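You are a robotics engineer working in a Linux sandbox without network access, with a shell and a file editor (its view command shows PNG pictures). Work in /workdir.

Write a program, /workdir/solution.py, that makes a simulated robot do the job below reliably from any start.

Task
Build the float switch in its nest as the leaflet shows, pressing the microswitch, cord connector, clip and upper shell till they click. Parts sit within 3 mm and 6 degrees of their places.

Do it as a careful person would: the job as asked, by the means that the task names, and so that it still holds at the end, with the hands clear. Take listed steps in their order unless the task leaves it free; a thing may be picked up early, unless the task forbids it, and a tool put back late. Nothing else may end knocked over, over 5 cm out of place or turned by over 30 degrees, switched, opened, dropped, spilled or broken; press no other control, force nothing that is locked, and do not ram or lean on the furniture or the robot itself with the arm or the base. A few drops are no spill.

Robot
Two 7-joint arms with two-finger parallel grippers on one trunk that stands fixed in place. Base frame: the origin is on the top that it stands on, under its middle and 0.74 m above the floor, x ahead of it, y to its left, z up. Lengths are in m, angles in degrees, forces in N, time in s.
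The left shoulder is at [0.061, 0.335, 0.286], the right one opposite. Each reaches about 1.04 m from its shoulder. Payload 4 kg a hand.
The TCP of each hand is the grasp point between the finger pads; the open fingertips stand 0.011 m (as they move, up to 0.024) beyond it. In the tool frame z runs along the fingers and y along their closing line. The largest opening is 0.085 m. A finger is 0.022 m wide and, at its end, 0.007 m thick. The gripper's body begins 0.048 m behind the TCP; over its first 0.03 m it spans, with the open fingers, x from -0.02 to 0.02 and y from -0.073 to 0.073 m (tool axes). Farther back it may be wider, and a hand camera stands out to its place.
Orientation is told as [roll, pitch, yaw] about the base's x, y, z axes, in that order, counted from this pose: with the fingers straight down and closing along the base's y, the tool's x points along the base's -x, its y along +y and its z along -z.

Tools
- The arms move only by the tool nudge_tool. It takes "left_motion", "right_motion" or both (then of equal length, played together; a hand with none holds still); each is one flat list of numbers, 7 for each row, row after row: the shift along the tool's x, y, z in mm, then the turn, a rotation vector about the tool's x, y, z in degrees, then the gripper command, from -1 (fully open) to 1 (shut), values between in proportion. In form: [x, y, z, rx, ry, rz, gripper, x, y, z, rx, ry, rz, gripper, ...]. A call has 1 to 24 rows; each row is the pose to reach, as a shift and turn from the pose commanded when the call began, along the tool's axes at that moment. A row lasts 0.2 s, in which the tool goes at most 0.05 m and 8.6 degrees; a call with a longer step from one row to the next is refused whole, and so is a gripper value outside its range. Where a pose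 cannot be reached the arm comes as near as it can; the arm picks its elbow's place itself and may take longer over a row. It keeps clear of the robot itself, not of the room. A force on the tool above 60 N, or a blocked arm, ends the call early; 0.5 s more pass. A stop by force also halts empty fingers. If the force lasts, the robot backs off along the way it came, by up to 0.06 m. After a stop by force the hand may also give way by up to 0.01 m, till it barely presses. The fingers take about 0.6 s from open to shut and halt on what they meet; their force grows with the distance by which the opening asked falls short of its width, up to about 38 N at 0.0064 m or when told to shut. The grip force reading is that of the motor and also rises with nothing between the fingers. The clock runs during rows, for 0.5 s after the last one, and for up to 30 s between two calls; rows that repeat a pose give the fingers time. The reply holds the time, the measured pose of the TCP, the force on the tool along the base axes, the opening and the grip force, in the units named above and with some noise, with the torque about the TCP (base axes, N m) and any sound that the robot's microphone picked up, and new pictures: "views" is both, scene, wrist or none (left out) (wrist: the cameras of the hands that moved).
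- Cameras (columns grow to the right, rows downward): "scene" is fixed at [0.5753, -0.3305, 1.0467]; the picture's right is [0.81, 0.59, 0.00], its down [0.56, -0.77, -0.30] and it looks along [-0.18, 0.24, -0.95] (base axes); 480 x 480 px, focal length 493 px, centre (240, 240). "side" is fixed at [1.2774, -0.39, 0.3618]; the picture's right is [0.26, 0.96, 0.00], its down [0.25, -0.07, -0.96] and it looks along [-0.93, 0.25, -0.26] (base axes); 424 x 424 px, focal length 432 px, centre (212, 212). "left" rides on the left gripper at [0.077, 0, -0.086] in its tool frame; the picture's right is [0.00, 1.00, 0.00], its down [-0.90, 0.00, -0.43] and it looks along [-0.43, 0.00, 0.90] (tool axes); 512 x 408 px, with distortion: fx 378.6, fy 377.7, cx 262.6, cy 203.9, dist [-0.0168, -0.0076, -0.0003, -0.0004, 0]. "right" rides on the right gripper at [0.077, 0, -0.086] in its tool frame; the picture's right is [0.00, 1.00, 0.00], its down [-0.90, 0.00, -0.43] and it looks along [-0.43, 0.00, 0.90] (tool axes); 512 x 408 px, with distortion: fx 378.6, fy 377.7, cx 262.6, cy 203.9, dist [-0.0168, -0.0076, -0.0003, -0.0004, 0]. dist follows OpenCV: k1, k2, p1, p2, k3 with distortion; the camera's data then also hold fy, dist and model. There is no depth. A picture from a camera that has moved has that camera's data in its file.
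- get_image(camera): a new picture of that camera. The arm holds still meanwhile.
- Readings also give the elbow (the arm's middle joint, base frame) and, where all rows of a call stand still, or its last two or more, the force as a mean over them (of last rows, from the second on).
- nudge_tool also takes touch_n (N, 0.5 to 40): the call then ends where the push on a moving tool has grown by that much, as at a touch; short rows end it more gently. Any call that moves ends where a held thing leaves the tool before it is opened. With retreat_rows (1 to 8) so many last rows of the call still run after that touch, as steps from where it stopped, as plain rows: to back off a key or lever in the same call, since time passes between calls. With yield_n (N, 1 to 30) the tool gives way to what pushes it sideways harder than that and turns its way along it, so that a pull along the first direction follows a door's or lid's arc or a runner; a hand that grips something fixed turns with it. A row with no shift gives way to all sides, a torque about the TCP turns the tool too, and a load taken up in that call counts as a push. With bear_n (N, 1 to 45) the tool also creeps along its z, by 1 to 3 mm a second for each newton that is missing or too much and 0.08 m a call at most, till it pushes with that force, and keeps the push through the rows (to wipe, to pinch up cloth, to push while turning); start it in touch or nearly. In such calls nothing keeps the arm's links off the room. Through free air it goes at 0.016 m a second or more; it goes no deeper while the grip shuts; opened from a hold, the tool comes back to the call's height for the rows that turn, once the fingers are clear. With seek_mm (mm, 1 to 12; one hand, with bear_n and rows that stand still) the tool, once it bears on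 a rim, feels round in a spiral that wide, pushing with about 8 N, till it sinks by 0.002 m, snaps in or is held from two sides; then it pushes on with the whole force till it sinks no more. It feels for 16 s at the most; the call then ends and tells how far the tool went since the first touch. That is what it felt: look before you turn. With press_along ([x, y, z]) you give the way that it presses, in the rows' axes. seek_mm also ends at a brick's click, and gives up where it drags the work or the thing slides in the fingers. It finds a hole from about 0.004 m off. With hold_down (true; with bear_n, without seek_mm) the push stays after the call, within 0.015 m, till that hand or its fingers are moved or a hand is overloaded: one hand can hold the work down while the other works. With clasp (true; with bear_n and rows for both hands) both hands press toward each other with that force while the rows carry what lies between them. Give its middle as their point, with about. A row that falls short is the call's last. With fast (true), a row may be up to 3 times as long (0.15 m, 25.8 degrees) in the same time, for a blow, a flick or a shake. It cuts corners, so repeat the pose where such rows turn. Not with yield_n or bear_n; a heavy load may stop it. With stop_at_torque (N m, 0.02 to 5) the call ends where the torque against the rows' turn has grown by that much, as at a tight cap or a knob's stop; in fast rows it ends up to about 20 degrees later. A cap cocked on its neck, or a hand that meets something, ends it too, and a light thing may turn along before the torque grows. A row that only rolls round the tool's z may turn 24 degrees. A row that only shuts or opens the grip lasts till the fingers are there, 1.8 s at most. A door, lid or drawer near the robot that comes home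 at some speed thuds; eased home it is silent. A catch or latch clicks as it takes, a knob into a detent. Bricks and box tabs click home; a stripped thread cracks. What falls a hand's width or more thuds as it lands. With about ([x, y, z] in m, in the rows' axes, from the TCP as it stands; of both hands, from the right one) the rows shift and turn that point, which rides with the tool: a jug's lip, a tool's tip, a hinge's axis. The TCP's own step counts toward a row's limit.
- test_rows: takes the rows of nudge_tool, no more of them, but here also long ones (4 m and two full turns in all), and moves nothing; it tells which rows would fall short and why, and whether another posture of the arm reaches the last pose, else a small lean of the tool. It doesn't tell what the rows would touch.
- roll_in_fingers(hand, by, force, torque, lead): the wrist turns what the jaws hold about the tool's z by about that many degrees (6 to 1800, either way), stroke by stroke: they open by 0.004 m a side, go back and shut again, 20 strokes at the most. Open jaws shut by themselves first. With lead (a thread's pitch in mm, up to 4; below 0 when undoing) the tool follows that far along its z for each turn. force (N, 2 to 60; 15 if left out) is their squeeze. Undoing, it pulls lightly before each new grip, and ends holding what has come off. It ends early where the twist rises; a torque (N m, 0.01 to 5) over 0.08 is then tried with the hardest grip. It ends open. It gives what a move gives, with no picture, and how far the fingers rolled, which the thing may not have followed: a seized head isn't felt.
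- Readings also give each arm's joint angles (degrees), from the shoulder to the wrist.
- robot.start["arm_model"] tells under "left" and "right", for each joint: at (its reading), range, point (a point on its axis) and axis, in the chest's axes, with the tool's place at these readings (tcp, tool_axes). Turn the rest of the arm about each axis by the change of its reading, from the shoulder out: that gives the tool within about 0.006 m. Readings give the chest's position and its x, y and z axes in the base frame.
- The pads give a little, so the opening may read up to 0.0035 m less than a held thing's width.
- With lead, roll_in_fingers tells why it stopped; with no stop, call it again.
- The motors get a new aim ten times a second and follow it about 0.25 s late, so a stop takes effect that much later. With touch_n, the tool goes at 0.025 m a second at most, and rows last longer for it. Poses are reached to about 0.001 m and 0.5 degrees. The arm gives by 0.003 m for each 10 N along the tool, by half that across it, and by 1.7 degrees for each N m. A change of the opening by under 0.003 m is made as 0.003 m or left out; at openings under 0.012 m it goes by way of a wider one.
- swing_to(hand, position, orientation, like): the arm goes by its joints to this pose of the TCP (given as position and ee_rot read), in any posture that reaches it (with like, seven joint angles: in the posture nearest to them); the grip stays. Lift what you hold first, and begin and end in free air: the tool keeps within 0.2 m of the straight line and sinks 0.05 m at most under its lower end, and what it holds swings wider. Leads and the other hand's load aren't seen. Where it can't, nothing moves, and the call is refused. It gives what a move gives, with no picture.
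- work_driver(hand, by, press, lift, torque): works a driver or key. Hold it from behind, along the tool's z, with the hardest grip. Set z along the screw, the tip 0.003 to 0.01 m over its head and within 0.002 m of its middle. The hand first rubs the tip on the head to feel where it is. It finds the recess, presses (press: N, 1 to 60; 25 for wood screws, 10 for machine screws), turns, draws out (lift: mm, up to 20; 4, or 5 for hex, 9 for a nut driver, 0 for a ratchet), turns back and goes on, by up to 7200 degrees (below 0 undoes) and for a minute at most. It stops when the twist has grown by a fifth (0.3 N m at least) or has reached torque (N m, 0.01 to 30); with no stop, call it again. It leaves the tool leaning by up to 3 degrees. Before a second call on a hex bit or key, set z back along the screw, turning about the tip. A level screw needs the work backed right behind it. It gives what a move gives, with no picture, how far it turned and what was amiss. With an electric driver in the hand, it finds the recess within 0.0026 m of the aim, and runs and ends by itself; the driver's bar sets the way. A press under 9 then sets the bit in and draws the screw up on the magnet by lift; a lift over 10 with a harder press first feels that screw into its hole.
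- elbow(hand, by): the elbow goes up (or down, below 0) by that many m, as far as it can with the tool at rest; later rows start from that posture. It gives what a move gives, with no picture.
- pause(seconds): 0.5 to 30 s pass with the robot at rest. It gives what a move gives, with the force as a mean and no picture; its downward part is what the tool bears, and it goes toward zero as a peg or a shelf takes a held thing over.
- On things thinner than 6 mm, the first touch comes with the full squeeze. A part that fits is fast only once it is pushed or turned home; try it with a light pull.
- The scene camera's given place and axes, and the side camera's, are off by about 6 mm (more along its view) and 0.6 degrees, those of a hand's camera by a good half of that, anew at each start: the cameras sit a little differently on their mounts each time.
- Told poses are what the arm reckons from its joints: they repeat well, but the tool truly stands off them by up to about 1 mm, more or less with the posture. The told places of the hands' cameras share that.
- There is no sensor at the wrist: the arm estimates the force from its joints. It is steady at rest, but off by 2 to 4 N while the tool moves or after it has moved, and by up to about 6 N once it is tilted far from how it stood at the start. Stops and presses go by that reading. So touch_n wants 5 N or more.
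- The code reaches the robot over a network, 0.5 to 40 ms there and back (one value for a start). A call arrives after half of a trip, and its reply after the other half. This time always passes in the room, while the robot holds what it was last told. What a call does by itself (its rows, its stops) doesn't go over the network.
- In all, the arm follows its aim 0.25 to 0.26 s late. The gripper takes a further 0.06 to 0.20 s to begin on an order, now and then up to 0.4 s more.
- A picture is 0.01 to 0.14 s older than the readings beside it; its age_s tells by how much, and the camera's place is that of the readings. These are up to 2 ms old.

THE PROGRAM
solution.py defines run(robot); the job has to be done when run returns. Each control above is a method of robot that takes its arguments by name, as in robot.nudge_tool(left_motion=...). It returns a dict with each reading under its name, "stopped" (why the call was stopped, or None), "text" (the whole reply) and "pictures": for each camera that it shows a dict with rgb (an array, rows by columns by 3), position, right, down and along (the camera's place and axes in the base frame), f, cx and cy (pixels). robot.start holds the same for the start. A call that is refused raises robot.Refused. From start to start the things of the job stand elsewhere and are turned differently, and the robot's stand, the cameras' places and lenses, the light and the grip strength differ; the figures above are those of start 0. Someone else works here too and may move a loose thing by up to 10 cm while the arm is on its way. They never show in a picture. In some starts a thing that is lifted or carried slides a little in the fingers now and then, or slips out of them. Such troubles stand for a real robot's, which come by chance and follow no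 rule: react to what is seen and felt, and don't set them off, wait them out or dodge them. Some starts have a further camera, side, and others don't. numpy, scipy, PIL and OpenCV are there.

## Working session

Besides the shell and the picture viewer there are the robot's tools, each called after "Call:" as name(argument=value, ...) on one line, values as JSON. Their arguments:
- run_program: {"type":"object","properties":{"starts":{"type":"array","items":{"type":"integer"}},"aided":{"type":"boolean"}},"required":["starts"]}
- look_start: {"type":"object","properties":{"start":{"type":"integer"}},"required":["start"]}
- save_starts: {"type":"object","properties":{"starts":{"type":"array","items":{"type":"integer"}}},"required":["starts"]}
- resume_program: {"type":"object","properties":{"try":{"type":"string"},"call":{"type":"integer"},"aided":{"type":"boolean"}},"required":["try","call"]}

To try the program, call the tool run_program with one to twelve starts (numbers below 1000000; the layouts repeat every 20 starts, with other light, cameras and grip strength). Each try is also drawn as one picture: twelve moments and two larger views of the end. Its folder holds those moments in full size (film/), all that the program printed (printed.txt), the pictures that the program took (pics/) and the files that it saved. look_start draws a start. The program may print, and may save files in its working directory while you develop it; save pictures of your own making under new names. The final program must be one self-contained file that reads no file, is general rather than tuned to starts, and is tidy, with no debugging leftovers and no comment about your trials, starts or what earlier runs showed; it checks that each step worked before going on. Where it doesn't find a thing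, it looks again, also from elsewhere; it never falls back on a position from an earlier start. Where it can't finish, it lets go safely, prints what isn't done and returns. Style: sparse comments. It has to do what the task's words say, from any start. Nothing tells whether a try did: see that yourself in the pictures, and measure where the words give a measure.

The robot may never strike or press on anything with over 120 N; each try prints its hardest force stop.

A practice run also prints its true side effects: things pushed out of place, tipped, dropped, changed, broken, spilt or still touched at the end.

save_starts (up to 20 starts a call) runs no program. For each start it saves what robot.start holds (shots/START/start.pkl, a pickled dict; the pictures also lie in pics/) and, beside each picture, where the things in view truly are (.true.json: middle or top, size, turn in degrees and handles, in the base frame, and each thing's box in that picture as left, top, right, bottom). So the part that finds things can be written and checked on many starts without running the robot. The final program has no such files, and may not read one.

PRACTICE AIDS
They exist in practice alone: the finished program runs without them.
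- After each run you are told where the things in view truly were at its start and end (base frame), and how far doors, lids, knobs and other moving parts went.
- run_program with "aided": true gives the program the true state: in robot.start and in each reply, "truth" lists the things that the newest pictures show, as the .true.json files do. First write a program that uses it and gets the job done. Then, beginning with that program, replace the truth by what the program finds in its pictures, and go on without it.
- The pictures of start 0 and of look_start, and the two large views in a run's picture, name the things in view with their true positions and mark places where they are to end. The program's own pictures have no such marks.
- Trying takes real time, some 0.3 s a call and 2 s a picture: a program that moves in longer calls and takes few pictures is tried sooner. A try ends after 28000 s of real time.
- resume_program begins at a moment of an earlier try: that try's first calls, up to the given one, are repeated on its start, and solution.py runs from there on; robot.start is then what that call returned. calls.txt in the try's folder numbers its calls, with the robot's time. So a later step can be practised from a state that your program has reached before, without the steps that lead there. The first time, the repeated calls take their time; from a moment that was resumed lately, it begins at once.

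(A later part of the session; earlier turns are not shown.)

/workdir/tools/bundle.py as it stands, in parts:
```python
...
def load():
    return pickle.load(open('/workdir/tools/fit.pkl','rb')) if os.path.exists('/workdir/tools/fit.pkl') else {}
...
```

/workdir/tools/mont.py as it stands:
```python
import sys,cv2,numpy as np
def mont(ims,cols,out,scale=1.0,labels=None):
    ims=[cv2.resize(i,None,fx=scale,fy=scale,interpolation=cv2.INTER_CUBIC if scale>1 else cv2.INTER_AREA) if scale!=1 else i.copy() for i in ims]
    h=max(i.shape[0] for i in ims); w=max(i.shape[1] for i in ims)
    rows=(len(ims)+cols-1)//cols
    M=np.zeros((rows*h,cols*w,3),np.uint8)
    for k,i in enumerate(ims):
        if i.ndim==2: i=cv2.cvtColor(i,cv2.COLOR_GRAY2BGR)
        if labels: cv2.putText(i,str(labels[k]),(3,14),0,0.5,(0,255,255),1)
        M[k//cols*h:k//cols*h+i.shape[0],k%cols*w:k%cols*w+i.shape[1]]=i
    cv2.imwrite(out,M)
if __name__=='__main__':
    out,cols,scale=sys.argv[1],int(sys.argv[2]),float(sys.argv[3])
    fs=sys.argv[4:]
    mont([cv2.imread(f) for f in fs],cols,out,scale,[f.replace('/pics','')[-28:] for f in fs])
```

```bash
cd /workdir; cat src/40_arm.py tools/cellstub.py tools/collect.py
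```

```text
# ---------------------------------------------------------------- arms

def hand_spheres(opening):
    """Spheres (x, y, z, radius in the tool frame) that cover the gripper and its cameras."""
    half = opening / 2
    rows = [(0, 0, -0.125, 0.045), (0, 0, -0.08, 0.043), (0.077, 0, -0.092, 0.028), (0.05, 0, -0.12, 0.025),
            (0.05, 0.025, -0.165, 0.032), (0.05, -0.025, -0.165, 0.032), (-0.05, 0, -0.11, 0.028)]
    for s in (-1, 1):
        rows += [(0, s * (half + 0.005), 0.005, 0.013), (0, s * (half + 0.012), -0.02, 0.017),
                 (0, s * (half * 0.5 + 0.033), -0.055, 0.022)]
    return np.array(rows)


MAST = np.array([(0, 0, 0.03, 0.06), (0.055, 0, 0.09, 0.04), (-0.08, 0, 0.1, 0.05), (-0.1, 0, 0.72, 0.11)]
                + [(-0.005 - 0.2 * z, 0, z, 0.035) for z in np.arange(0.1, 0.7, 0.04)])


def gap(a, b):
    """Least distance between two sets of spheres."""
    return (np.linalg.norm(a[:, None, :3] - b[None, :, :3], axis=2) - a[:, None, 3] - b[None, :, 3]).min()


class Chain:
    """Kinematics of one arm in the base frame."""

    def __init__(self, start, side):
        m = start['arm_model'][side]
        chest = frame(np.array(start['chest axes'], float).T, start['chest position'])
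        self.mirror = 1 if side == 'right' else -1
        self.at = np.array(m['at'], float)
        self.low, self.high = np.array(m['range'], float).T
        self.point = apply(chest, m['point'])
        self.axis = unit(np.array(m['axis'], float) @ chest[:3, :3].T)
        self.tool = chest @ frame(Rotation.from_matrix(np.array(m['tool_axes']).T).as_matrix(), m['tcp'])
        self.K = np.array([np.cross(np.eye(3), a) for a in self.axis])
        self.K2 = self.K @ self.K
        self.foot = self.point[0, :2]

    def forward(self, q):
        a = np.radians(q - self.at)[:, None, None]
        steps = np.eye(3) + np.sin(a) * self.K + (1 - np.cos(a)) * self.K2
        R, t = np.eye(3), np.zeros(3)
        pts, axes = np.empty((7, 3)), np.empty((7, 3))
        for i in range(7):
            pts[i], axes[i] = R @ self.point[i] + t, R @ self.axis[i]
            R = R @ steps[i]
            t = pts[i] - R @ self.point[i]
        return frame(R, t) @ self.tool, pts, axes

    def solve(self, T, swivel=0.0, seed=None):
        """Elbow-up joint angles for a tool pose, with the third joint at swivel; None if out of reach."""
        wrist = T[:3, 3] - 0.3095 * T[:3, 2]
        out = wrist - [*self.foot, self.point[1, 2]]
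        span = np.linalg.norm(out)
        if not 0.247 < span < 0.728:
            return None
        if seed is None:
            j1 = self.mirror * math.degrees(math.atan2(out[1], out[0]))
            j4 = 180 - math.degrees(math.acos((0.2758 - span ** 2) / 0.2645))
            j2 = math.degrees(math.acos(out[2] / span) - math.acos((0.0783 + span ** 2) / (0.8416 * span)))
            j7 = wrap(self.mirror * heading(T) - j1)
            seed = [j1, j2, 0, j4, 0, 180 - j2 - j4, j7]
        q = np.array(seed, float)
        free = np.arange(7) != 2
        for _ in range(60):
            q[2] += np.clip(swivel - q[2], -10, 10)
            now, pts, axes = self.forward(q)
            e = np.r_[T[:3, 3] - now[:3, 3], 0.3 * np.radians(rotvec(T @ inv(now)))]
            if np.linalg.norm(e) < 1e-4 and q[2] == swivel:
                q[6] = wrap(q[6])
                return q if self.within(q) else None
            J = np.vstack([np.cross(axes, now[:3, 3] - pts).T, 0.3 * axes.T])[:, free]
            dq = J.T @ np.linalg.solve(J @ J.T + 2e-5 * np.eye(6), e)
            q[free] += np.degrees(dq * min(1, 0.3 / np.abs(dq).max()))
        return None

    def within(self, q):
        margin = np.array([5, 5, 5, 1, 5, 3, 8])
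        return bool(np.all(q > self.low + margin) and np.all(q < self.high - margin))

    def spheres(self, q, opening=0.085):
        """Spheres over the base, the links and the hand, and the tool's pose."""
        T, pts, _ = self.forward(q)
        base = np.array([(*self.foot, z, 0.055) for z in np.arange(0.03, 0.32, 0.045)])
        links = [np.c_[np.linspace(pts[a], pts[b], n)[1:], np.full(n - 1, r)]
                 for a, b, n, r in ((1, 3, 9, 0.058), (3, 5, 8, 0.053), (5, 6, 5, 0.046))]
        hand = hand_spheres(opening)
        hand[:, :3] = apply(T, hand[:, :3])
        return base, np.vstack(links), hand, T


class Arm:
    """One arm: its readings, straight moves of the tool and planned swings."""

    def __init__(self, cell, side):
        self.cell, self.side = cell, side
        self.chain = Chain(cell.robot.start, side)
        self.grip = -1.0
        self.mount = np.eye(4)

    def read(self, key):
        return np.array(self.cell.last[f'{self.side}_{key}'], float)

    @property
    def pose(self):
        return shift(*self.read('position')) @ turn(*self.read('ee_rot')) @ DOWN

    @property
    def joints(self):
        return self.read('joint angles')

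    @property
    def width(self):
        return float(self.read('width'))

    @property
    def other(self):
        return next(a for a in self.cell.arms if a is not self)

    def rows(self, steps, **options):
        """Plays poses given in the tool's present frame."""
        flat = [float(v) for D in steps for v in (*D[:3, 3] / MM, *rotvec(D), self.grip)]
        return self.cell.call('nudge_tool', **{f'{self.side}_motion': flat}, **options)

    def step(self, D, pace=0.03, hold=0, **options):
        v = np.r_[D[:3, 3], np.radians(rotvec(D))]
        n = max(1, math.ceil(np.linalg.norm(v[:3]) / pace), math.ceil(np.linalg.norm(v[3:]) / 0.12))
        n = min(n, 24 - hold)
        return self.rows([twist(v * i / n) for i in range(1, n + 1)] + [D] * hold, **options)

    def line(self, T, **options):
        return self.step(inv(self.pose) @ T, **options)

    def rise(self, by, **options):
        return self.line(shift(z=by) @ self.pose, **options)

    def clearance(self, q, opening=0.085, others=None):
        """Least distance of the arm in a posture from the room, the mast and the other arm."""
        base, links, hand, _ = self.chain.spheres(q, opening)
        body = np.vstack([links, hand])
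        others = self.other.joints if others is None else others
        fixed = np.vstack([MAST, *self.other.chain.spheres(others)[:3]])
        return min(gap(body, fixed), gap(hand, base), self.cell.room_gap(body))

    def path_clear(self, a, b, floor, opening, need):
        n = max(2, int(np.abs(b - a)[:6].max() / 3), int(abs(b[6] - a[6]) / 12))
        for q in np.linspace(a, b, n + 1)[1:]:
            if self.chain.forward(q)[0][2, 3] < floor or self.clearance(q, opening) < need:
                return False
        return True

    def level_path(self, a, b):
        """Postures between two others that keep the tool's height as on a straight line."""
        za, zb = (self.chain.forward(q)[0][2, 3] for q in (a, b))
        mid = (a + b) / 2
        T = self.chain.forward(mid)[0]
        sag = T[2, 3] - (za + zb) / 2
        if abs(sag) < 0.006 + 0.15 * abs(za - zb) or max(abs(a[2]), abs(b[2])) > 50:
            return [b]
        q = self.chain.solve(shift(z=-sag) @ T, mid[2], mid)
        return [b] if q is None else self.level_path(a, q) + self.level_path(q, b)

    def route(self, goal, opening):
        start = self.joints
        ends = [self.chain.forward(q)[0] for q in (start, goal)]
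        floor = min(T[2, 3] for T in ends) - 0.012
        need = min(0.012, self.clearance(start, opening) - 0.003, self.clearance(goal, opening) - 0.003)

        def through(vias):
            path = [start]
            for q in [*vias, goal]:
                path += self.level_path(path[-1], q)
            ok = all(self.path_clear(a, b, floor, opening, need) for a, b in zip(path, path[1:]))
            return path[1:] if ok else None

        path = through([])
        if path:
            return path
        rng = np.random.default_rng(0)
        for trial in range(400):
            spread = 0.04 + trial * 0.0008
            vias = []
            for share in ([rng.uniform(0.2, 0.8)] if trial % 3 == 0 else [rng.uniform(0, 0.3), rng.uniform(0.7, 1)]):
                q = start + share * (goal - start)
                p = self.chain.forward(q)[0][:3, 3] + rng.normal(size=3) * spread * [1, 1, 0]
                p[2] = max(p[2], floor + 0.012) + max(0, rng.normal() * (spread - 0.06))
                via = self.chain.solve(shift(*p) @ DOWN @ turn(z=180), float(np.clip(q[2], -40, 40)))
                if via is None:
                    via = self.chain.solve(shift(*p) @ DOWN @ turn(z=90), float(np.clip(q[2], -40, 40)))
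                if via is not None:
                    via[6] = (start[6] if share < 0.3 else goal[6]) if len(vias) or share < 0.3 else q[6]
                    vias.append(via)
            if vias and all(self.clearance(q, opening) > need for q in vias):
                path = through(vias)
                if path:
                    return path
        raise Trouble(f'no free way for the {self.side} arm')

    def swing(self, goal, watch=None):
        for q in self.route(goal, max(self.width, 0.03)):
            T = self.chain.forward(q)[0]
            rpy = Rotation.from_matrix((T @ DOWN)[:3, :3]).as_euler('xyz', degrees=True)
            self.cell.call('swing_to', hand=self.side, position=T[:3, 3].tolist(), orientation=rpy.tolist(),
                           like=q.tolist())
            if watch:
                watch()

    def posture(self, poses, opening=0.085, need=0.008, others=None):
        """Joint angles for the first pose, with an elbow that suits all of the poses, and a cost."""
        for swivel in (0, 20, -20, 40, -40):
            qs = []
            for T in poses:
                q = self.chain.solve(T, swivel, qs[-1] if qs else None)
                if q is None or (qs and abs(q[6] - qs[-1][6]) > 90):
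                    break
                qs.append(q)
            else:
                room = min(self.clearance(q, opening, others) for q in qs)
                if room > need:
                    return qs[0], abs(swivel) / 40 + max(0, 0.04 - room) / 0.02
        return None, math.inf

    @property
    def rest(self):
        return np.array([30.0 if self.side == 'left' else -55.0, -6, 0, 66, 0, 108, 0])

    def park(self):
        goal = self.rest
        goal[6] = np.clip(self.joints[6], -150, 150)
        if np.abs(self.chain.forward(goal)[0][:3, 3] - self.pose[:3, 3]).max() > 0.02:
            self.swing(goal)

import pickle
class Cell:
    def __init__(self, robot):
        self.robot = robot; self.last = robot.start
        self.arms = [Arm(self, 'right'), Arm(self, 'left')]
        t = {t['name']: t for t in robot.start['truth']}['leaflet']
        self.leaflet = shift(*t['centre'][:2], 0) @ turn(z=t['yaw']) @ shift(y=-0.0965)
    def call(self, name, **a):
        self.last = getattr(self.robot, name)(**a)
        if self.last['stopped']: print('STOP', self.last['stopped'])
        return self.last
    def room_gap(self, s):
        u, v, z = apply(inv(self.leaflet), s[:, :3]).T
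        d = np.max([z * 0.451 - v * 0.892, z - 0.265, np.abs(u) - 0.21], axis=0)
        return (d - s[:, 3]).min()
CAM = frame(np.array([[0, 1, 0], [-0.903, 0, -0.43], [-0.43, 0, 0.903]]).T, (0.077, 0, -0.086))
import pickle
class Cell:
    def __init__(self, robot):
        self.robot = robot; self.last = robot.start
        self.arms = [Arm(self, 'right'), Arm(self, 'left')]
        t = {t['name']: t for t in robot.start['truth']}['leaflet']
        self.leaflet = shift(*t['centre'][:2], 0) @ turn(z=t['yaw']) @ shift(y=-0.0965)
    def call(self, name, **a):
        self.last = getattr(self.robot, name)(**a)
        if self.last['stopped']: print('STOP', self.last['stopped'])
        return self.last
    def room_gap(self, s):
        u, v, z = apply(inv(self.leaflet), s[:, :3]).T
        d = np.max([z * 0.451 - v * 0.892, z - 0.265, np.abs(u) - 0.21], axis=0)
        return (d - s[:, 3]).min()
CAM = frame(np.array([[0, 1, 0], [-0.903, 0, -0.43], [-0.43, 0, 0.903]]).T, (0.077, 0, -0.086))
def run(robot):
    np.set_printoptions(precision=4, suppress=True, linewidth=150)
    c = Cell(robot); A, L = c.arms
    L.rise(0.1); L.park()
    T = {t['name']: t for t in robot.start['truth']}
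    T['nest'] = dict(centre=NEST, yaw=0)
    log = []
    for name in ['nest', 'lower shell', 'ball cage', 'microswitch', 'cord connector', 'striker', 'cage clip', 'upper shell']:
        big = name in ('upper shell', 'lower shell')
        dist = 0.22 if name == 'nest' else 0.155 if big else 0.135
        todo = [(0, y, dist) for y in (0, 45, 90, 135, 180, 225, 270, 315)] + [(25.5, y, dist) for y in (10, 190)] + [(-40, y, dist + 0.025) for y in (0, 90, 180, 270)]
        if name == 'nest': todo += [(0, y, 0.16) for y in (0, 90, 180, 270)]
        done = 0
        while todo:
            for t in c.last.get('truth', []): T[t['name']] = t
            opts = []
            for k, (pitch, y, d) in enumerate(todo):
                R = turn(0, pitch, y + T[name]['yaw']) @ DOWN
                P = shift(*T[name]['centre']) @ R @ frame(CAM[:3, :3]) @ shift(z=-d, y=0.008) @ inv(CAM)
                H = shift(z=0.05) @ P
                q, cost = A.posture([H, P])
                if q is not None: opts.append((np.abs(q - A.joints).max(), k, q, P))
            if not opts: print('skip', name, todo); break
            _, k, q, P = min(opts, key=lambda o: o[0])
            A.swing(q)
            o = A.line(P, hold=2, views='wrist')
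            log.append((name, todo.pop(k), o))
            A.rise(0.05)
        print(name, c.last['time'])
    pickle.dump(log, open('log.pkl', 'wb'))
```

```bash
cd /workdir; cat tools/lib.py tools/shapes.py tools/bundle.py
```

```text
import sys,pickle,json,glob
sys.path.insert(0,'/workdir/tools')
from mont import mont
for f in sorted(glob.glob('/workdir/src/[0-3]*.py'))+['/workdir/tools/shapes.py']: exec(compile(open(f).read(),f,'exec'))
np.set_printoptions(precision=3,suppress=True,linewidth=170)
class FakeArm:
    def __init__(s): s.mount=np.eye(4)
def draw(view,items,half=None,scale=3,others=(),gamma=0.7,centre=None):
    im=(255*(view.rgb[...,::-1]/255)**gamma).astype(np.uint8)
    Es=[Edges(view,m,T,2,others=others,spacing=2.5) for m,T in items]
    uv=np.vstack([e.uv for e in Es])
    c=(uv.min(0)+uv.max(0))/2 if centre is None else np.array(centre)
    if half is None: half=int((uv.max(0)-uv.min(0)).max()/2+8)
    c=np.round(c).astype(int)
    hx,hy=(half,half) if np.isscalar(half) else half
    M=np.array([[scale,0,scale*(hx-c[0])],[0,scale,scale*(hy-c[1])]],float)
    out=cv2.warpAffine(im,M,(int(2*hx*scale),int(2*hy*scale)),flags=cv2.INTER_CUBIC)
    for e,col in zip(Es,[(255,0,255),(0,255,255),(0,255,0),(255,255,0),(0,0,255),(255,0,0),(255,255,255),(0,128,255),(128,0,255)]):
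        for p in e.uv@M[:,:2].T+M[:,2]: cv2.circle(out,tuple(np.round(p*8).astype(int)),7,col,-1,cv2.LINE_AA,3)
    return out
SH = dict(xa=-25., ra=26., xb=33., rb=18.5)
def nest(p):
    s = (p['xa'], p['ra'], p['xb'], p['rb'])
    out = [box(p['x0'], p['x1'], -p['w'], p['w'], 0, p['t']),
           wall(s, [(p['gi'], p['t']), (p['go'], p['t']), (p['go'], p['h']), (p['gc'], p['h']), (p['gi'], p['hc'])]),
           box(p['p0'], p['p1'], -p['pw'], p['pw'], p['t'], p['ph'])]
    return out
def lower(p):
    s = (p['xa'], p['ra'], p['xb'], p['rb'])
    f = p['f']
    out = [wall(s, [(-p['t'], 0), (0, 0), (0, p['h']), (-p['t'], p['h'])], p['n']),
           loft([level(egg(s, -0.5), 0.1), level(egg(s, -0.5), f)]),
           box(p['px0'], p['px1'], -p['pw'], p['pw'], f, p['ph']),
           box(p['e0'], p['e1'], -p['ew'], p['ew'], f, p['rh'])]
    for k in (-1, 1):
        out += [box(p['r0'], p['r1'], k * p['ri'], k * p['ro'], f, p['rh']),
                box(p['c0'], p['c1'], k * p['ci'], k * p['co'], f, p['rh']),
                loft([level(circle(p['pinx'], k * p['piny'], r, 12), z) for r, z in ((p['pr'], p['ph']), (p['pr'], p['pz'] - 2), (0.5, p['pz']))])]
    return out
def upper(p):
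    s = (p['xa'], p['ra'], p['xb'], p['rb'])
    r, h = p['r'], p['h']
    a = np.radians(np.arange(0, 91, 15))
    return [wall(s, [(-2, 0), (0, 0), (0, p['nh']), (-2, p['nh'])], p['n']),
            loft([level(egg(s), p['nh'])] + [level(egg(s, r * (np.cos(t) - 1)), h - p['rz'] + p['rz'] * np.sin(t)) for t in a])]
def cage(p):
    L, W, h, f = p['L'], p['W'], p['h'], p['f']
    out = [box(-L, L, -W, W, 0, f), box(-L, -p['Li'], -p['Wi'], p['Wi'], f, h)]
    for k in (-1, 1):
        out += [box(-L, L, k * p['Wi'], k * W, f, h), box(p['Lj'], L, k * p['s'], k * p['Wi'], f, h)]
    return out
def striker(p):
    return [box(-8, p['x1'], -p['w'], p['w'], 0, p['h']), box(p['x1'], p['x2'], -p['sw'], p['sw'], 0, p['sh'])]
def switch(p):
    out = [box(-p['L'], p['L'], -p['W'], p['W'], 0, p['h']), box(p['b'], -p['L'], -p['bw'], p['bw'], p['bz0'], p['bz1'])]
    for k in (-1, 1):
        out += [box(p['L'], p['t'], k * p['ti'], k * p['to'], p['tz'] - 0.4, p['tz'] + 0.4),
                loft([level(circle(p['hx'], k * p['hy'], p['hr'], 10), z) for z in (p['h'] - 1, p['h'] + 0.02)])]
    return out
def connector(p):
    return [rounded_box(p['x2'], 15, -p['w'], p['w'], 0, p['h'], p['r']), box(p['x1'], p['x2'] + 0.5, -p['nw'], p['nw'], p['nz'], p['nh']),
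            box(p['x0'], p['x1'], -p['fw'], p['fw'], p['fz'], p['fh'])]
def clip(p):
    out = [box(-p['L'], p['L'], -p['W'], p['W'], p['z0'], p['h'])]
    for k in (-1, 1):
        out += [box(-p['tl'], p['tl'], k * p['ti'], k * p['to'], 0, p['th']), box(-p['L'], p['L'], k * (p['W'] - 2), k * p['W'], p['sz'], p['z0'])]
        for j in (-1, 1):
            out += [box(*sorted((j * p['li'], j * p['lo'])), k * p['yi'], k * p['yo'], 0, p['th'])]
    return out
INIT = {
 'nest': (nest, dict(xa=-25, ra=26, xb=33, rb=18.5, x0=-80, x1=88, w=50, t=6, gi=0.5, go=4.5, gc=1.5, h=11, hc=9.5, p0=57, p1=70, pw=7, ph=10)),
 'lower shell': (lower, dict(xa=-25, ra=26, xb=33, rb=18.5, t=2.5, h=14, n=5.2, f=2.5, px0=15, px1=31, pw=14, ph=6, e0=-44, e1=-41.5, ew=7, rh=6.5, r0=-33, r1=-7, ri=14, ro=16.5, c0=6, c1=8.5, ci=5, co=13, pinx=26, piny=10, pr=1.5, pz=17)),
 'upper shell': (upper, dict(xa=-25, ra=28.5, xb=33, rb=21, r=6, rz=6, h=28.5, nh=10, n=5.5)),
 'ball cage': (cage, dict(L=23, W=13.5, h=16, f=2, Li=20, Lj=19.5, Wi=11, s=3.5)),
 'striker': (striker, dict(x1=-3.5, w=9.5, h=20, x2=8, sw=3, sh=17)),
 'microswitch': (switch, dict(L=8, W=14, h=10.3, b=-11, bw=3, bz0=3, bz1=7, t=12, ti=2.5, to=7, tz=5, hx=3.5, hy=10, hr=2.2)),
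 'cord connector': (connector, dict(x0=-15, x1=-12.7, x2=-1.5, w=8, h=16, r=1.5, nw=4.7, nz=0, nh=14, fw=7, fz=0, fh=15)),
 'cage clip': (clip, dict(L=23, W=13.5, z0=14, h=16, tl=12, ti=13.9, to=16.5, th=16, sz=7, li=23.3, lo=26, yi=4.5, yo=10.5)),
}
def prism_x(x0, x1, prof):
    prof = np.array(prof, float)
    if (prof[:, 0] * np.roll(prof[:, 1], -1) - prof[:, 1] * np.roll(prof[:, 0], -1)).sum() < 0: prof = prof[::-1]
    return loft([np.c_[np.full(len(prof), x), prof] for x in (x0, x1)])
def cage(p):
    L, W, h, f = p['L'], p['W'], p['h'], p['f']
    out = [box(-L, L, -W, W, 0, f)]
    out += [loft([level(oblong(-L, -x, -p['Wt'], p['Wt']), z) for x, z in ((p['Li'], f), (p['Li'], p['hc']), (p['Lt'], h))])]
    for k in (-1, 1):
        out += [loft([level(oblong(-L, L, *sorted((k * y, k * W))), z) for y, z in ((p['Wi'], f), (p['Wi'], p['hc']), (p['Wt'], h))]),
                loft([level(oblong(p['Lj'], L, *sorted((k * y, k * p['Wi']))), z) for y, z in ((p['s'], f), (p['s'], p['hc']), (p['st'], h))])]
    return out
INIT['ball cage'] = (cage, dict(L=23, W=13.5, h=16, f=2.5, Li=19.5, Lt=20.6, Lj=19.4, Wi=10, Wt=11.1, s=3.6, st=4.5, hc=14.2))
def clip(p):
    out = [box(-p['L'], p['L'], -p['W'], p['W'], p['z0'], p['h'])]
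    for k in (-1, 1):
        out += [box(-p['tl'], p['tl'], k * p['ti'], k * p['to'], 0, p['th']), box(-p['L'], p['L'], k * (p['W'] - 3), k * p['W'], p['sz'], p['z0'])]
        for j in (-1, 1):
            out += [box(*sorted((j * p['li'], j * p['lo'])), k * p['yi'], k * p['yo'], 0, p['th'])]
    return out
INIT['cage clip'] = (clip, dict(L=23, W=13.4, z0=13.5, h=15.8, tl=12, ti=13.9, to=16.6, th=16, sz=5, li=23.3, lo=26, yi=4.5, yo=10))
def striker(p):
    return [box(p['x0'], p['x1'], -p['w'], p['w'], p['z'], p['h']), box(p['x1'], 7.8, -p['sw'], p['sw'], p['z'], p['h'])]
INIT['striker'] = (striker, dict(x0=-7.5, x1=-2.7, w=9.1, h=19.6, sw=3, z=0.2))
def connector(p):
    return [rounded_box(p['x2'], 15, -p['w'], p['w'], 0, p['h'], p['r']), box(p['x1'], p['x2'] + 0.5, -p['nw'], p['nw'], 0, p['nh']),
            box(p['x0'], p['x1'], -p['fw'], p['fw'], 0, p['fh'])]
INIT['cord connector'] = (connector, dict(x0=-13.9, x1=-11.5, x2=-1.5, w=8, h=16, r=1.5, nw=4.2, nh=15.8, fw=6.4, fh=15.8))
def nest(p):
    s = (p['xa'], p['ra'], p['xb'], p['rb'])
    return [box(p['x0'], p['x1'], -p['w'], p['w'], p['z'], p['t']),
           wall(s, [(p['gi'], p['t2']), (p['go'], p['t2']), (p['go'], p['h']), (p['gc'], p['h']), (p['gi'], p['hc'])]),
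           box(p['p0'], p['p1'], -p['pw'], p['pw'], p['t2'], p['ph'])]
INIT['nest'] = (nest, dict(xa=-25, ra=26.5, xb=33, rb=18, x0=-79.4, x1=89.5, w=49.5, t=7.4, t2=7.8, z=0.2, gi=0.6, go=6, gc=2, h=12.6, hc=11, p0=58.1, p1=70.8, pw=7.75, ph=13.4))
exec(open('/workdir/tools/lib.py').read())
import os
def search(views,model,T,span,step,yaws=(0,),reach=14):
    Es=[Edges(v,model,T,reach) for v in views]
    g=np.arange(-span,span+1e-9,step)
    G=np.array([(x,y,a) for x in g for y in g for a in yaws])
    S=0
    for e in Es:
        J=np.array([e.moved(shift(x=1e-3)@T),e.moved(shift(y=1e-3)@T),e.moved(T@turn(z=1))])
        S=S+e.support(G@J).sum(1)
    b=G[S.argmax()]
    return shift(b[0]*MM,b[1]*MM)@T@turn(z=b[2])
def bundle(groups,build,P,free_mount,fixed=(),spreads=(4,3,2,1.5,1,1,0.8,0.8),sig_view=0.3,sig_p=1.5,quiet=False):
    """groups: list of dict(views,T)"""
    names=[k for k in P if k not in fixed]; P0=dict(P)
    arms=list({id(v.arm):v.arm for g in groups for v in g['views']}.values())
    for g in groups: g.setdefault('D',np.zeros((len(g['views']),6)))
    nv=sum(len(g['views']) for g in groups)
    for spread in spreads:
        M=Model(build(P)); Ms=[Model(build({**P,k:P[k]+0.01})) for k in names]
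        n=len(names); oa=n; og=oa+6*len(arms); ov=og+3*len(groups); N=ov+6*nv
        H=np.zeros((N,N)); b=np.zeros(N); iv=0; res=[]
        for gi,g in enumerate(groups):
            for k,v in enumerate(g['views']):
                T=shift(*g['D'][k,:3]*MM)@g['T']@turn(*g['D'][k,3:])
                e=Edges(v,M,T,int(2*spread+2),spacing=3)
                if len(e.uv)>5:
                    d,w=e.match(np.zeros(len(e.uv)),spread)
                    w=w/(1+(d/(0.6*spread))**2)**2
                    res.append(np.sqrt((w*d*d).sum()/w.sum()))
                    J=np.zeros((len(d),N))
                    for j,m in enumerate(Ms):
                        J[:,j]=((v.project(apply(T,m.points(e.index,e.share)[0]))-e.uv)*e.normal).sum(1)/0.01
                    a=oa+6*arms.index(v.arm)
                    for j in range(6):
                        u=np.eye(6)[j]*0.01
                        if free_mount: J[:,a+j]=e.moved(T,v.pose@shift(*u[:3]*MM)@turn(*u[3:]))/0.01
                        J[:,ov+6*iv+j]=e.moved(shift(*u[:3]*MM)@T@turn(*u[3:]))/0.01
                    J[:,og+3*gi:og+3*gi+3]=J[:,ov+6*iv+np.array([0,1,5])]
                    w=w/1.0**2
                    H+=J.T@(J*w[:,None]); b+=J.T@(w*d)
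                s=np.array([sig_view]*3+[0.07]*3)**-2
                i=np.arange(ov+6*iv,ov+6*iv+6); H[i,i]+=s; b[i]-=s*g['D'][k]
                iv+=1
        i=np.arange(n); H[i,i]+=sig_p**-2; b[:n]-=sig_p**-2*np.array([P[k]-P0[k] for k in names])
        H[np.arange(N),np.arange(N)]+=0.05
        x=np.linalg.solve(H,b); sd=np.sqrt(np.diag(np.linalg.inv(H)))
        for j,k in enumerate(names): P[k]+=x[j]
        for j,a in enumerate(arms): u=x[oa+6*j:oa+6*j+6]; a.mount=a.mount@shift(*u[:3]*MM)@turn(*u[3:])
        iv=0
        for gi,g in enumerate(groups):
            u=x[og+3*gi:og+3*gi+3]; g['T']=shift(*u[:2]*MM)@g['T']@turn(z=u[2])
            m=len(g['views']); g['D']+=x[ov+6*iv:ov+6*(iv+m)].reshape(m,6); iv+=m
    if not quiet:
        print('rms',np.round(np.mean(res),3),' '.join(f'{k}={P[k]:.2f}({sd[j]:.2f})' for j,k in enumerate(names)))
        for g in groups: print('  pose',g['T'][:3,3]*1000,round(heading(g['T']),2),'view dev sd',g['D'].std(0),'mean',g['D'].mean(0))
        if free_mount:
            for a in arms: print('  mount',a.mount[:3,3]*1000,rotvec(a.mount))
    return P
def poses(g): return [shift(*d[:3]*MM)@g['T']@turn(*d[3:]) for d in g['D']]
def load():
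    return pickle.load(open('/workdir/tools/fit.pkl','rb')) if os.path.exists('/workdir/tools/fit.pkl') else {}
def save(F): pickle.dump(F,open('/workdir/tools/fit.pkl','wb'))
```

View /workdir/start0/pics/000_scene.png

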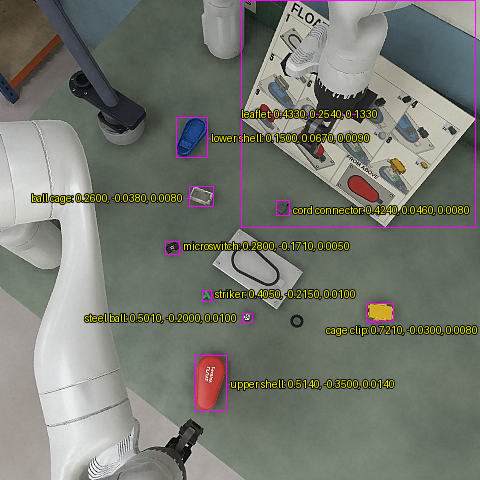

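```bash
cd /workdir; ls view | head -80; python3 - <<'E'
import pickle
F=pickle.load(open('tools/fit.pkl','rb'))
for k,v in F.items():
    print(k, type(v), (list(v.keys()) if isinstance(v,dict) else v) )
E
cat tools/mont.py tools/crop.py; cat start0/pics/000_scene.true.json | head -60
```

```text
a.png
b.png
c.png
d.png
mount0 <class 'numpy.ndarray'> [[ 9.99991388e-01 -1.65785943e-04  4.14695276e-03 -8.73398523e-04]
 [ 1.56140045e-04  9.99997282e-01  2.32623635e-03 -3.76556531e-03]
 [-4.14732715e-03 -2.32556881e-03  9.99988696e-01 -3.14920869e-03]
 [ 0.00000000e+00  0.00000000e+00  0.00000000e+00  1.00000000e+00]]
nest <class 'dict'> ['xa', 'ra', 'xb', 'rb', 'x0', 'x1', 'w', 't', 'gi', 'go', 'gc', 'h', 'hc', 'p0', 'p1', 'pw', 'ph']
lower shell <class 'dict'> ['xa', 'ra', 'xb', 'rb', 't', 'h', 'n', 'f', 'px0', 'px1', 'pw', 'ph', 'e0', 'e1', 'ew', 'rh', 'r0', 'r1', 'ri', 'ro', 'c0', 'c1', 'ci', 'co', 'pinx', 'piny', 'pr', 'pz']
lower shell g <class 'tuple'> (array([[ 0.15405591,  0.98806213,  0.        ,  0.14948776],
       [-0.98806213,  0.15405591,  0.        ,  0.06747554],
       [ 0.        ,  0.        ,  1.        ,  0.        ],
       [ 0.        ,  0.        ,  0.        ,  1.        ]]), array([[ 1.93251110e-01,  8.33189092e-02,  4.02585030e-02,
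         2.30712461e-03,  4.67830570e-03, -7.21869208e-03],
       [ 2.99436442e-01, -1.06674200e-01,  8.66986751e-02,
        -4.31682753e-03, -3.39276352e-04,  7.44228426e-03],
       [ 1.19491992e-01,  2.28925536e-01,  1.86544773e-01,
         2.92465886e-03,  1.03517786e-02, -3.89758672e-03],
       [-1.26809968e-01, -1.49739694e-01,  1.71538022e-01,
         1.82324355e-03,  3.56259262e-03, -2.51308382e-03],
       [-3.77550553e-01, -4.51276326e-01,  3.86771362e-01,
         2.17950143e-02, -4.38220026e-03, -1.92551543e-03],
       [-2.48104916e-01,  3.08271134e-02,  1.10609233e-01,
        -2.26433224e-03,  4.16477175e-03,  9.35141095e-03],
       [ 1.40280260e-01,  3.64603570e-01,  3.18584868e-01,
        -8.60362234e-04, -1.45269697e-03, -1.23866519e-03]]))
upper shell <class 'dict'> ['xa', 'ra', 'xb', 'rb', 'r', 'rz', 'h', 'nh', 'n']
upper shell g <class 'tuple'> (array([[ 0.43681971,  0.89954908,  0.        ,  0.51373233],
       [-0.89954908,  0.43681971,  0.        , -0.35145001],
       [ 0.        ,  0.        ,  1.        ,  0.        ],
       [ 0.        ,  0.        ,  0.        ,  1.        ]]), array([[ 1.60688230e-02, -2.94760399e-01, -1.55977395e-01,
         1.76425906e-04, -6.01425731e-03,  1.17054059e-03],
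       [-1.18218988e-01, -4.18163533e-01, -4.80746663e-01,
        -5.17029673e-04,  5.88105210e-03, -1.53025331e-02],
       [ 4.27497970e-01, -2.54777259e-01, -3.19128801e-01,
         5.87776827e-03, -1.38275195e-02, -1.59428648e-02],
       [ 2.23709372e-01,  9.74619587e-02,  1.92553134e-01,
         2.45045640e-03, -2.12914664e-03, -9.97272440e-03],
       [ 1.91577272e-02,  7.75874276e-02,  7.92958754e-02,
         3.08983109e-03,  1.04122748e-02,  4.44985744e-03],
       [-8.38593089e-02,  2.40248843e-01, -1.55817553e-01,
         3.33406831e-03, -4.97997875e-03, -3.25928419e-03],
       [-1.16358472e-01, -3.61500374e-02, -2.14241725e-01,
         1.86067390e-03, -3.87453598e-03, -5.86064608e-03],
       [-1.97144163e-01,  4.22644179e-02, -2.47838855e-01,
         1.08700949e-02, -1.01050741e-02,  7.58594725e-03],
       [ 1.28079735e-01,  6.22897722e-01, -4.45600829e-01,
        -3.33064987e-03, -3.90767508e-02, -1.81225884e-03],
       [ 1.04016594e-01,  5.95005014e-02, -4.72282163e-02,
        -2.63264477e-02, -1.94718550e-02, -9.05335497e-03],
       [-3.98993867e-01,  7.91410617e-02, -8.05360144e-01,
         7.94900041e-03, -1.39366861e-03,  4.99826607e-03],
       [ 2.03116670e-02, -3.31399524e-01, -1.77335455e-01,
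        -6.24815421e-03, -1.42455052e-02,  1.48516187e-02],
       [-1.62810370e-01, -3.12629951e-01, -3.35532134e-01,
         2.92585145e-03, -9.31020847e-03,  1.85033932e-02],
       [ 1.38551558e-01,  4.28767760e-01,  2.10169975e-01,
        -5.28781734e-03, -5.76189676e-03,  9.64418645e-03]]))
striker <class 'dict'> ['x1', 'w', 'h', 'x2', 'sw', 'sh']
striker g <class 'tuple'> (array([[-0.41392069,  0.91031295,  0.        ,  0.4051911 ],
       [-0.91031295, -0.41392069,  0.        , -0.21559254],
       [ 0.        ,  0.        ,  1.        ,  0.        ],
       [ 0.        ,  0.        ,  0.        ,  1.        ]]), array([[-3.31532766e-01, -1.07610845e-01, -3.85620672e-01,
         3.42772012e-03,  3.58238918e-03,  2.23270132e-03],
       [ 6.30649727e-02, -3.23466555e-01, -3.20225809e-01,
        -3.68578191e-03,  3.42875618e-03, -2.27337903e-03],
       [ 1.49045537e-01, -8.38781359e-02,  1.43688260e-01,
        -2.44512652e-03,  3.64967855e-03,  2.23950668e-04],
       [ 1.74825893e-01,  6.99874257e-02, -7.66351237e-02,
        -2.13831583e-03, -4.75907298e-03,  2.25874954e-03],
       [ 1.85856617e-01,  3.26496681e-02, -1.03773893e-01,
        -3.09190940e-03,  4.52437482e-03,  3.89180678e-04],
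       [ 3.55396445e-02,  9.90741888e-02,  3.85555246e-02,
        -1.23171791e-03, -3.88821241e-03,  4.18394026e-05],
       [-3.04750788e-02, -7.45870636e-02, -7.03086490e-02,
        -1.75066382e-03,  8.35215532e-04, -6.62307761e-04],
       [-6.53866326e-02,  6.98577939e-02,  7.65046103e-04,
         8.40553614e-04,  3.04873428e-03, -1.74272396e-03],
       [-4.63918006e-03,  7.79900800e-02,  5.13921460e-02,
         7.02732158e-04, -1.20421238e-03,  1.49942863e-03],
       [-5.65162423e-02, -3.28612803e-02, -7.12041328e-02,
        -4.81051109e-04, -1.19376936e-03,  1.51362506e-03],
       [ 6.47893227e-02,  4.06553368e-01, -2.10153816e-01,
         8.87073691e-04, -5.50172751e-03, -2.50267702e-03],
       [-1.13504532e-01, -5.07263191e-02, -3.09703255e-02,
         4.90623778e-04, -7.23624040e-04, -8.22095152e-04],
       [ 2.92609836e-02,  7.20542520e-02, -2.09204839e-06,
        -1.86245661e-03, -2.07856729e-03,  1.23763221e-04],
       [-1.00325640e-01, -1.55024133e-01,  1.46500250e-02,
         3.58534904e-04,  9.28537284e-04, -2.78467914e-04]]))
microswitch <class 'dict'> ['L', 'W', 'h', 'b', 'bw', 'bz0', 'bz1', 't', 'ti', 'to', 'tz', 'hx', 'hy', 'hr']
microswitch g <class 'tuple'> (array([[-0.90078844, -0.43425821,  0.        ,  0.27917578],
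       [ 0.43425821, -0.90078844,  0.        , -0.17014453],
       [ 0.        ,  0.        ,  1.        ,  0.        ],
       [ 0.        ,  0.        ,  0.        ,  1.        ]]), array([[ 5.69374254e-02, -4.15336820e-01, -4.49009658e-01,
        -1.87206561e-03, -6.31340885e-04, -1.40745659e-03],
       [ 5.40209342e-02,  1.04641300e-01, -2.17360722e-01,
        -2.23838236e-04,  1.00641894e-03,  4.83031328e-04],
       [ 2.56447701e-02,  2.05722909e-01, -9.38025359e-02,
         6.27384207e-04,  2.49880933e-03, -2.16137282e-03],
       [-3.19786176e-02,  2.03491011e-01, -5.75338622e-02,
        -4.52759214e-03,  7.39749324e-04, -5.04506433e-04],
       [-1.29676905e-01,  7.17180734e-02, -1.19348981e-01,
        -1.36977148e-03, -2.66949092e-03,  2.92018794e-07],
       [ 2.97082697e-02,  1.56767368e-01, -2.98730553e-03,
         5.57624416e-04, -5.30232383e-03, -6.35671250e-04],
       [-1.76113456e-01, -2.15030219e-01,  9.19502924e-02,
        -1.41802399e-03,  2.29499659e-03,  3.03815070e-03],
       [-1.00912876e-01,  3.57798844e-02, -9.46577521e-02,
         3.81224573e-04, -2.97011958e-03, -5.91912889e-04],
       [ 2.50918600e-01,  1.34438707e-01, -2.29689518e-01,
        -2.80628305e-03,  3.79147833e-03, -6.06285457e-04],
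       [ 1.30739476e-01,  1.47620682e-01,  7.64145178e-02,
         1.66519759e-03, -3.92401765e-03,  2.42435665e-04],
       [ 1.80719717e-01, -2.76859689e-01, -1.22764782e-01,
        -1.68067862e-03, -3.71594893e-03,  1.79640725e-03],
       [-2.89996412e-01, -1.52971054e-01, -1.26090005e-01,
        -1.68750002e-03,  3.81909594e-04,  3.45906902e-04]]))
ball cage <class 'dict'> ['L', 'W', 'h', 'f', 'Li', 'Lj', 'Wi', 's']
ball cage g <class 'tuple'> (array([[ 0.97385753, -0.22715964,  0.        ,  0.25992135],
       [ 0.22715964,  0.97385753,  0.        , -0.0372675 ],
       [ 0.        ,  0.        ,  1.        ,  0.        ],
       [ 0.        ,  0.        ,  0.        ,  1.        ]]), array([[-1.41550265e-01, -2.36736124e-01, -2.06201911e-01,
         7.46213780e-03, -1.14702818e-02,  1.33035465e-02],
       [ 1.20293982e-01, -1.05164717e-01, -3.20666122e-02,
         5.23894853e-04,  1.14840387e-04,  2.35528845e-04],
       [-1.58676857e-01,  8.37627535e-02,  8.72887173e-02,
         9.70690369e-03, -1.34784003e-03,  6.18847936e-03],
       [ 1.97694051e-01,  1.65668238e-01, -5.13196914e-02,
         1.46634248e-03,  1.04402884e-02,  1.35152523e-02],
       [ 4.92301135e-02,  3.92289683e-01, -5.97988254e-02,
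        -1.37071216e-03, -6.81876994e-03, -4.74229789e-03],
       [ 1.68600790e-01,  2.95477998e-01, -1.34764138e-01,
        -8.03639622e-03, -4.75206852e-03, -1.57523020e-02],
       [-1.16137323e-01, -1.28470497e-03, -1.68806064e-01,
         2.11696584e-03, -1.06332017e-02,  8.69356940e-03],
       [-3.53212426e-01, -1.09066543e-01,  1.18388270e-02,
         7.31989542e-03, -4.41857495e-03, -1.19419216e-02],
       [-1.51331784e-01, -2.53464000e-01,  1.97699200e-02,
         8.71687510e-03, -7.35128635e-03, -3.44254873e-03],
       [ 4.26384316e-01, -8.28086779e-02,  4.64561261e-01,
         7.10420467e-03,  7.72628428e-04, -5.78587000e-04],
       [-1.66113599e-01, -3.31229641e-01,  2.28894544e-01,
         1.36166948e-03, -4.00878537e-03, -5.74251571e-03],
       [ 1.24845114e-01,  1.82564471e-01,  2.23539147e-01,
        -1.36073093e-02, -4.98671651e-03,  2.63778948e-04]]))
cord connector <class 'dict'> ['x0', 'x1', 'x2', 'w', 'h', 'r', 'nw', 'nz', 'nh', 'fw', 'fz', 'fh']
cord connector g <class 'tuple'> (array([[-0.01501213,  0.99988731,  0.        ,  0.42432983],
       [-0.99988731, -0.01501213,  0.        ,  0.0470194 ],
       [ 0.        ,  0.        ,  1.        ,  0.        ],
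       [ 0.        ,  0.        ,  0.        ,  1.        ]]), array([[-8.76413200e-02, -1.21951818e-01, -4.32151576e-03,
         5.48240982e-04,  7.33174684e-04,  2.55325424e-03],
       [ 1.47219486e-01,  1.81506886e-01, -5.54798615e-02,
        -4.70577823e-04,  7.09126558e-04,  1.95540136e-03],
       [ 1.86839090e-02,  1.04874979e-01,  2.51280322e-02,
        -5.46852663e-05, -4.19771231e-04,  2.95371985e-03],
       [ 1.82091927e-01,  1.04578207e-01, -5.03647584e-02,
        -4.03958174e-03, -9.64026277e-05, -1.27902119e-03],
       [-3.41242790e-02,  1.61004508e-01, -2.70457417e-02,
        -4.37607054e-04, -2.10163120e-03, -3.12893328e-03],
       [-2.45414734e-01, -1.68157267e-02, -1.22552642e-01,
         4.54266824e-03,  4.67627023e-03,  5.26849226e-04],
       [ 1.08566752e-01, -3.77218890e-02,  4.54489315e-02,
        -2.23249566e-03,  8.38754788e-04, -1.00183508e-03],
       [ 1.87798356e-01,  5.12221620e-03, -6.90007547e-03,
        -1.66226806e-03,  9.09386261e-04, -3.50344898e-03],
       [-8.05919636e-02, -1.56292969e-01,  2.05502306e-02,
         1.00952794e-03,  2.08140913e-03,  7.47347569e-04],
       [-9.29348373e-02,  2.52392952e-01, -1.39305808e-01,
         6.21532110e-04, -2.49428363e-04, -6.23102680e-05],
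       [ 1.11566404e-01, -4.12439332e-01, -1.74041047e-01,
        -3.60402909e-04,  7.13967966e-03,  4.78112308e-04],
       [-2.15220860e-01, -6.42402530e-02, -2.00476018e-01,
         1.36137027e-03, -7.71569104e-04, -2.40172097e-04]]))
cage clip <class 'dict'> ['L', 'W', 'z0', 'h', 'tl', 'ti', 'to', 'th', 'sz', 'li', 'lo', 'yi', 'yo']
cage clip g <class 'tuple'> (array([[ 0.88120123, -0.47274135,  0.        ,  0.72054064],
       [ 0.47274135,  0.88120123,  0.        , -0.0299808 ],
       [ 0.        ,  0.        ,  1.        ,  0.        ],
       [ 0.        ,  0.        ,  0.        ,  1.        ]]), array([[ 2.59011001e-01,  4.98045314e-02,  2.00340899e-01,
         1.37316254e-03,  2.12866391e-03, -3.60931384e-03],
       [ 8.56617336e-02,  5.69490430e-02,  6.45566908e-02,
        -2.31923926e-04, -4.73291790e-03, -2.14709434e-03],
       [-1.15866448e-01, -5.78222217e-02, -1.43460886e-01,
         6.90115997e-03, -7.97520914e-04,  6.88224096e-03],
       [-1.24952181e-01,  1.37510368e-02, -1.15739815e-01,
        -5.33714096e-03, -2.98934428e-03,  7.74061467e-03],
       [-1.03866990e-01, -6.26881090e-02, -1.71466625e-01,
         2.74364431e-03, -2.11277418e-02, -8.86708625e-03]]))
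import sys,cv2,numpy as np
def mont(ims,cols,out,scale=1.0,labels=None):
    ims=[cv2.resize(i,None,fx=scale,fy=scale,interpolation=cv2.INTER_CUBIC if scale>1 else cv2.INTER_AREA) if scale!=1 else i.copy() for i in ims]
    h=max(i.shape[0] for i in ims); w=max(i.shape[1] for i in ims)
    rows=(len(ims)+cols-1)//cols
    M=np.zeros((rows*h,cols*w,3),np.uint8)
    for k,i in enumerate(ims):
        if i.ndim==2: i=cv2.cvtColor(i,cv2.COLOR_GRAY2BGR)
        if labels: cv2.putText(i,str(labels[k]),(3,14),0,0.5,(0,255,255),1)
        M[k//cols*h:k//cols*h+i.shape[0],k%cols*w:k%cols*w+i.shape[1]]=i
    cv2.imwrite(out,M)
if __name__=='__main__':
    out,cols,scale=sys.argv[1],int(sys.argv[2]),float(sys.argv[3])
    fs=sys.argv[4:]
    mont([cv2.imread(f) for f in fs],cols,out,scale,[f.replace('/pics','')[-28:] for f in fs])
import pickle,sys,cv2,numpy as np
sys.path.insert(0,'/workdir/tools')
from mont import mont
log=pickle.load(open('runs/005_start0/log.pkl','rb'))
g=lambda im:(255*(im/255.)**0.7).astype(np.uint8)
def show(name,sel,half,scale,cols,out):
    L=[(t,o) for n,t,o in log if n==name]
    print(name,[t[:2] for t,o in L])
    L=[(t,o) for t,o in L if t[:2] in sel] if sel else L
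    ims=[g(cv2.cvtColor(o['pictures']['right']['rgb'],cv2.COLOR_RGB2BGR)[max(0,185-half[1]):185+half[1],262-half[0]:262+half[0]]) for t,o in L]
    mont(ims,cols,out,scale,[t[:2] for t,o in L])
if __name__=='__main__':
    show('lower shell',[(0,45),(0,90),(0,135),(0,180),(0,270),(-40,270)],(140,140),2.3,3,'view/a.png')
    show('cord connector',[(0,0),(0,45),(0,90),(0,180),(25.5,10),(-40,90),(-40,180),(-40,270)],(60,60),3.5,4,'view/b.png')cat: start0/pics/000_scene.true.json: No such file or directory
```

```bash
cd /workdir; python3 - <<'E'
import pickle,cv2,sys
sys.path.insert(0,'tools')
from mont import mont
log=pickle.load(open('runs/006_start9/log.pkl','rb'))
for i,e in enumerate(log): print(i,e[0],e[1] if len(e)>2 else '')
E
ls runs/00*/pics | head -30; ls shots/0 shots/0/pics
```

```text
0 finger -1
1 finger -0.8
2 finger -0.6
3 finger -0.4
4 finger -0.2
5 finger 0
6 finger 0.2
7 finger 0.4
8 finger 0.5
9 finger 0.6
10 finger 0.7
11 finger 0.8
12 finger 1.0
13 cage clip (0, 0, 0.135)
14 cage clip (0, 45, 0.135)
15 cage clip (0, 90, 0.135)
16 cage clip (0, 135, 0.135)
17 cage clip (0, 180, 0.135)
18 cage clip (0, 225, 0.135)
19 cage clip (0, 270, 0.135)
20 cage clip (0, 315, 0.135)
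21 cage clip (-40, 0, 0.16)
22 cage clip (-40, 135, 0.16)
23 cage clip (-40, 180, 0.16)
24 cage clip (-40, 225, 0.16)
25 cage clip (-40, 270, 0.16)
26 cage clip (-40, 315, 0.16)
27 p4 0
28 p7 0
29 p8 0
30 top 0
runs/002_start0/pics:
000_left.json
000_left.png
000_right.json
000_right.png
000_scene.json
000_scene.png
000_side.json
000_side.png
003_left.json
003_left.png
004_left.json
004_left.png
006_left.json
006_left.png
007_left.json
007_left.png
008_left.json
008_left.png
009_left.json
009_left.png
011_left.json
011_left.png
012_left.json
012_left.png
013_left.json
013_left.png
014_left.json
014_left.png
016_left.json
shots/0:
pics
start.pkl

shots/0/pics:
000_left.json
000_left.png
000_left.true.json
000_right.json
000_right.png
000_right.true.json
000_scene.json
000_scene.png
000_scene.true.json
000_side.json
000_side.png
000_side.true.json
```

```bash
cd /workdir; python3 - <<'E'
import pickle,cv2,sys
sys.path.insert(0,'tools')
from mont import mont
log=pickle.load(open('runs/006_start9/log.pkl','rb'))
ims=[list(e[2]['pictures'].values())[0]['rgb'][...,::-1].copy() for e in log[27:31]]
mont(ims,2,'view/a.png',1.5)
ims=[list(e[2]['pictures'].values())[0]['rgb'][...,::-1].copy() for e in log[0:13:2]+log[11:12]]
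mont(ims,4,'view/b.png',0.8)
E
python3 -c "
import json;d=json.load(open('shots/0/pics/000_scene.true.json'));print(json.dumps(d)[:2500])"
```

```text
{"time_s": 0.0, "things": [{"name": "lower shell", "centre": [0.15, 0.067, 0.009], "size": [0.102, 0.052, 0.017], "yaw": -81.0, "tilt": 0, "foot_top_z": [0.0, 0.017], "box": [176, 117, 207, 157]}, {"name": "ball cage", "centre": [0.26, -0.038, 0.008], "size": [0.046, 0.027, 0.016], "yaw": 13.0, "tilt": 0, "foot_top_z": [0.0, 0.016], "box": [189, 186, 213, 206]}, {"name": "striker", "centre": [0.405, -0.215, 0.01], "size": [0.016, 0.019, 0.02], "yaw": -114.0, "tilt": 0, "foot_top_z": [0.0, 0.02], "box": [202, 290, 211, 301]}, {"name": "steel ball", "centre": [0.501, -0.2, 0.01], "size": [0.019, 0.019, 0.019], "yaw": -26.0, "tilt": 0, "foot_top_z": [0.0, 0.019], "box": [243, 313, 252, 322]}, {"name": "microswitch", "centre": [0.28, -0.171, 0.005], "size": [0.019, 0.028, 0.01], "yaw": 154.0, "tilt": 0, "foot_top_z": [0.0, 0.011], "box": [165, 241, 179, 254]}, {"name": "cord connector", "centre": [0.424, 0.046, 0.008], "size": [0.03, 0.016, 0.016], "yaw": -91.0, "tilt": 0, "foot_top_z": [0.0, 0.016], "box": [276, 200, 289, 215]}, {"name": "cage clip", "centre": [0.721, -0.03, 0.008], "size": [0.052, 0.033, 0.016], "yaw": 28.0, "tilt": 0, "foot_top_z": [0.0, 0.016], "box": [366, 303, 393, 321]}, {"name": "upper shell", "centre": [0.514, -0.35, 0.014], "size": [0.106, 0.057, 0.028], "yaw": -64.0, "tilt": 0, "foot_top_z": [0.0, 0.029], "box": [195, 355, 226, 410]}, {"name": "leaflet", "centre": [0.433, 0.254, 0.133], "size": [0.42, 0.193, 0.265], "yaw": -5.0, "tilt": 0, "foot_top_z": [0.0, 0.265], "box": [241, 0, 475, 227]}]}
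```

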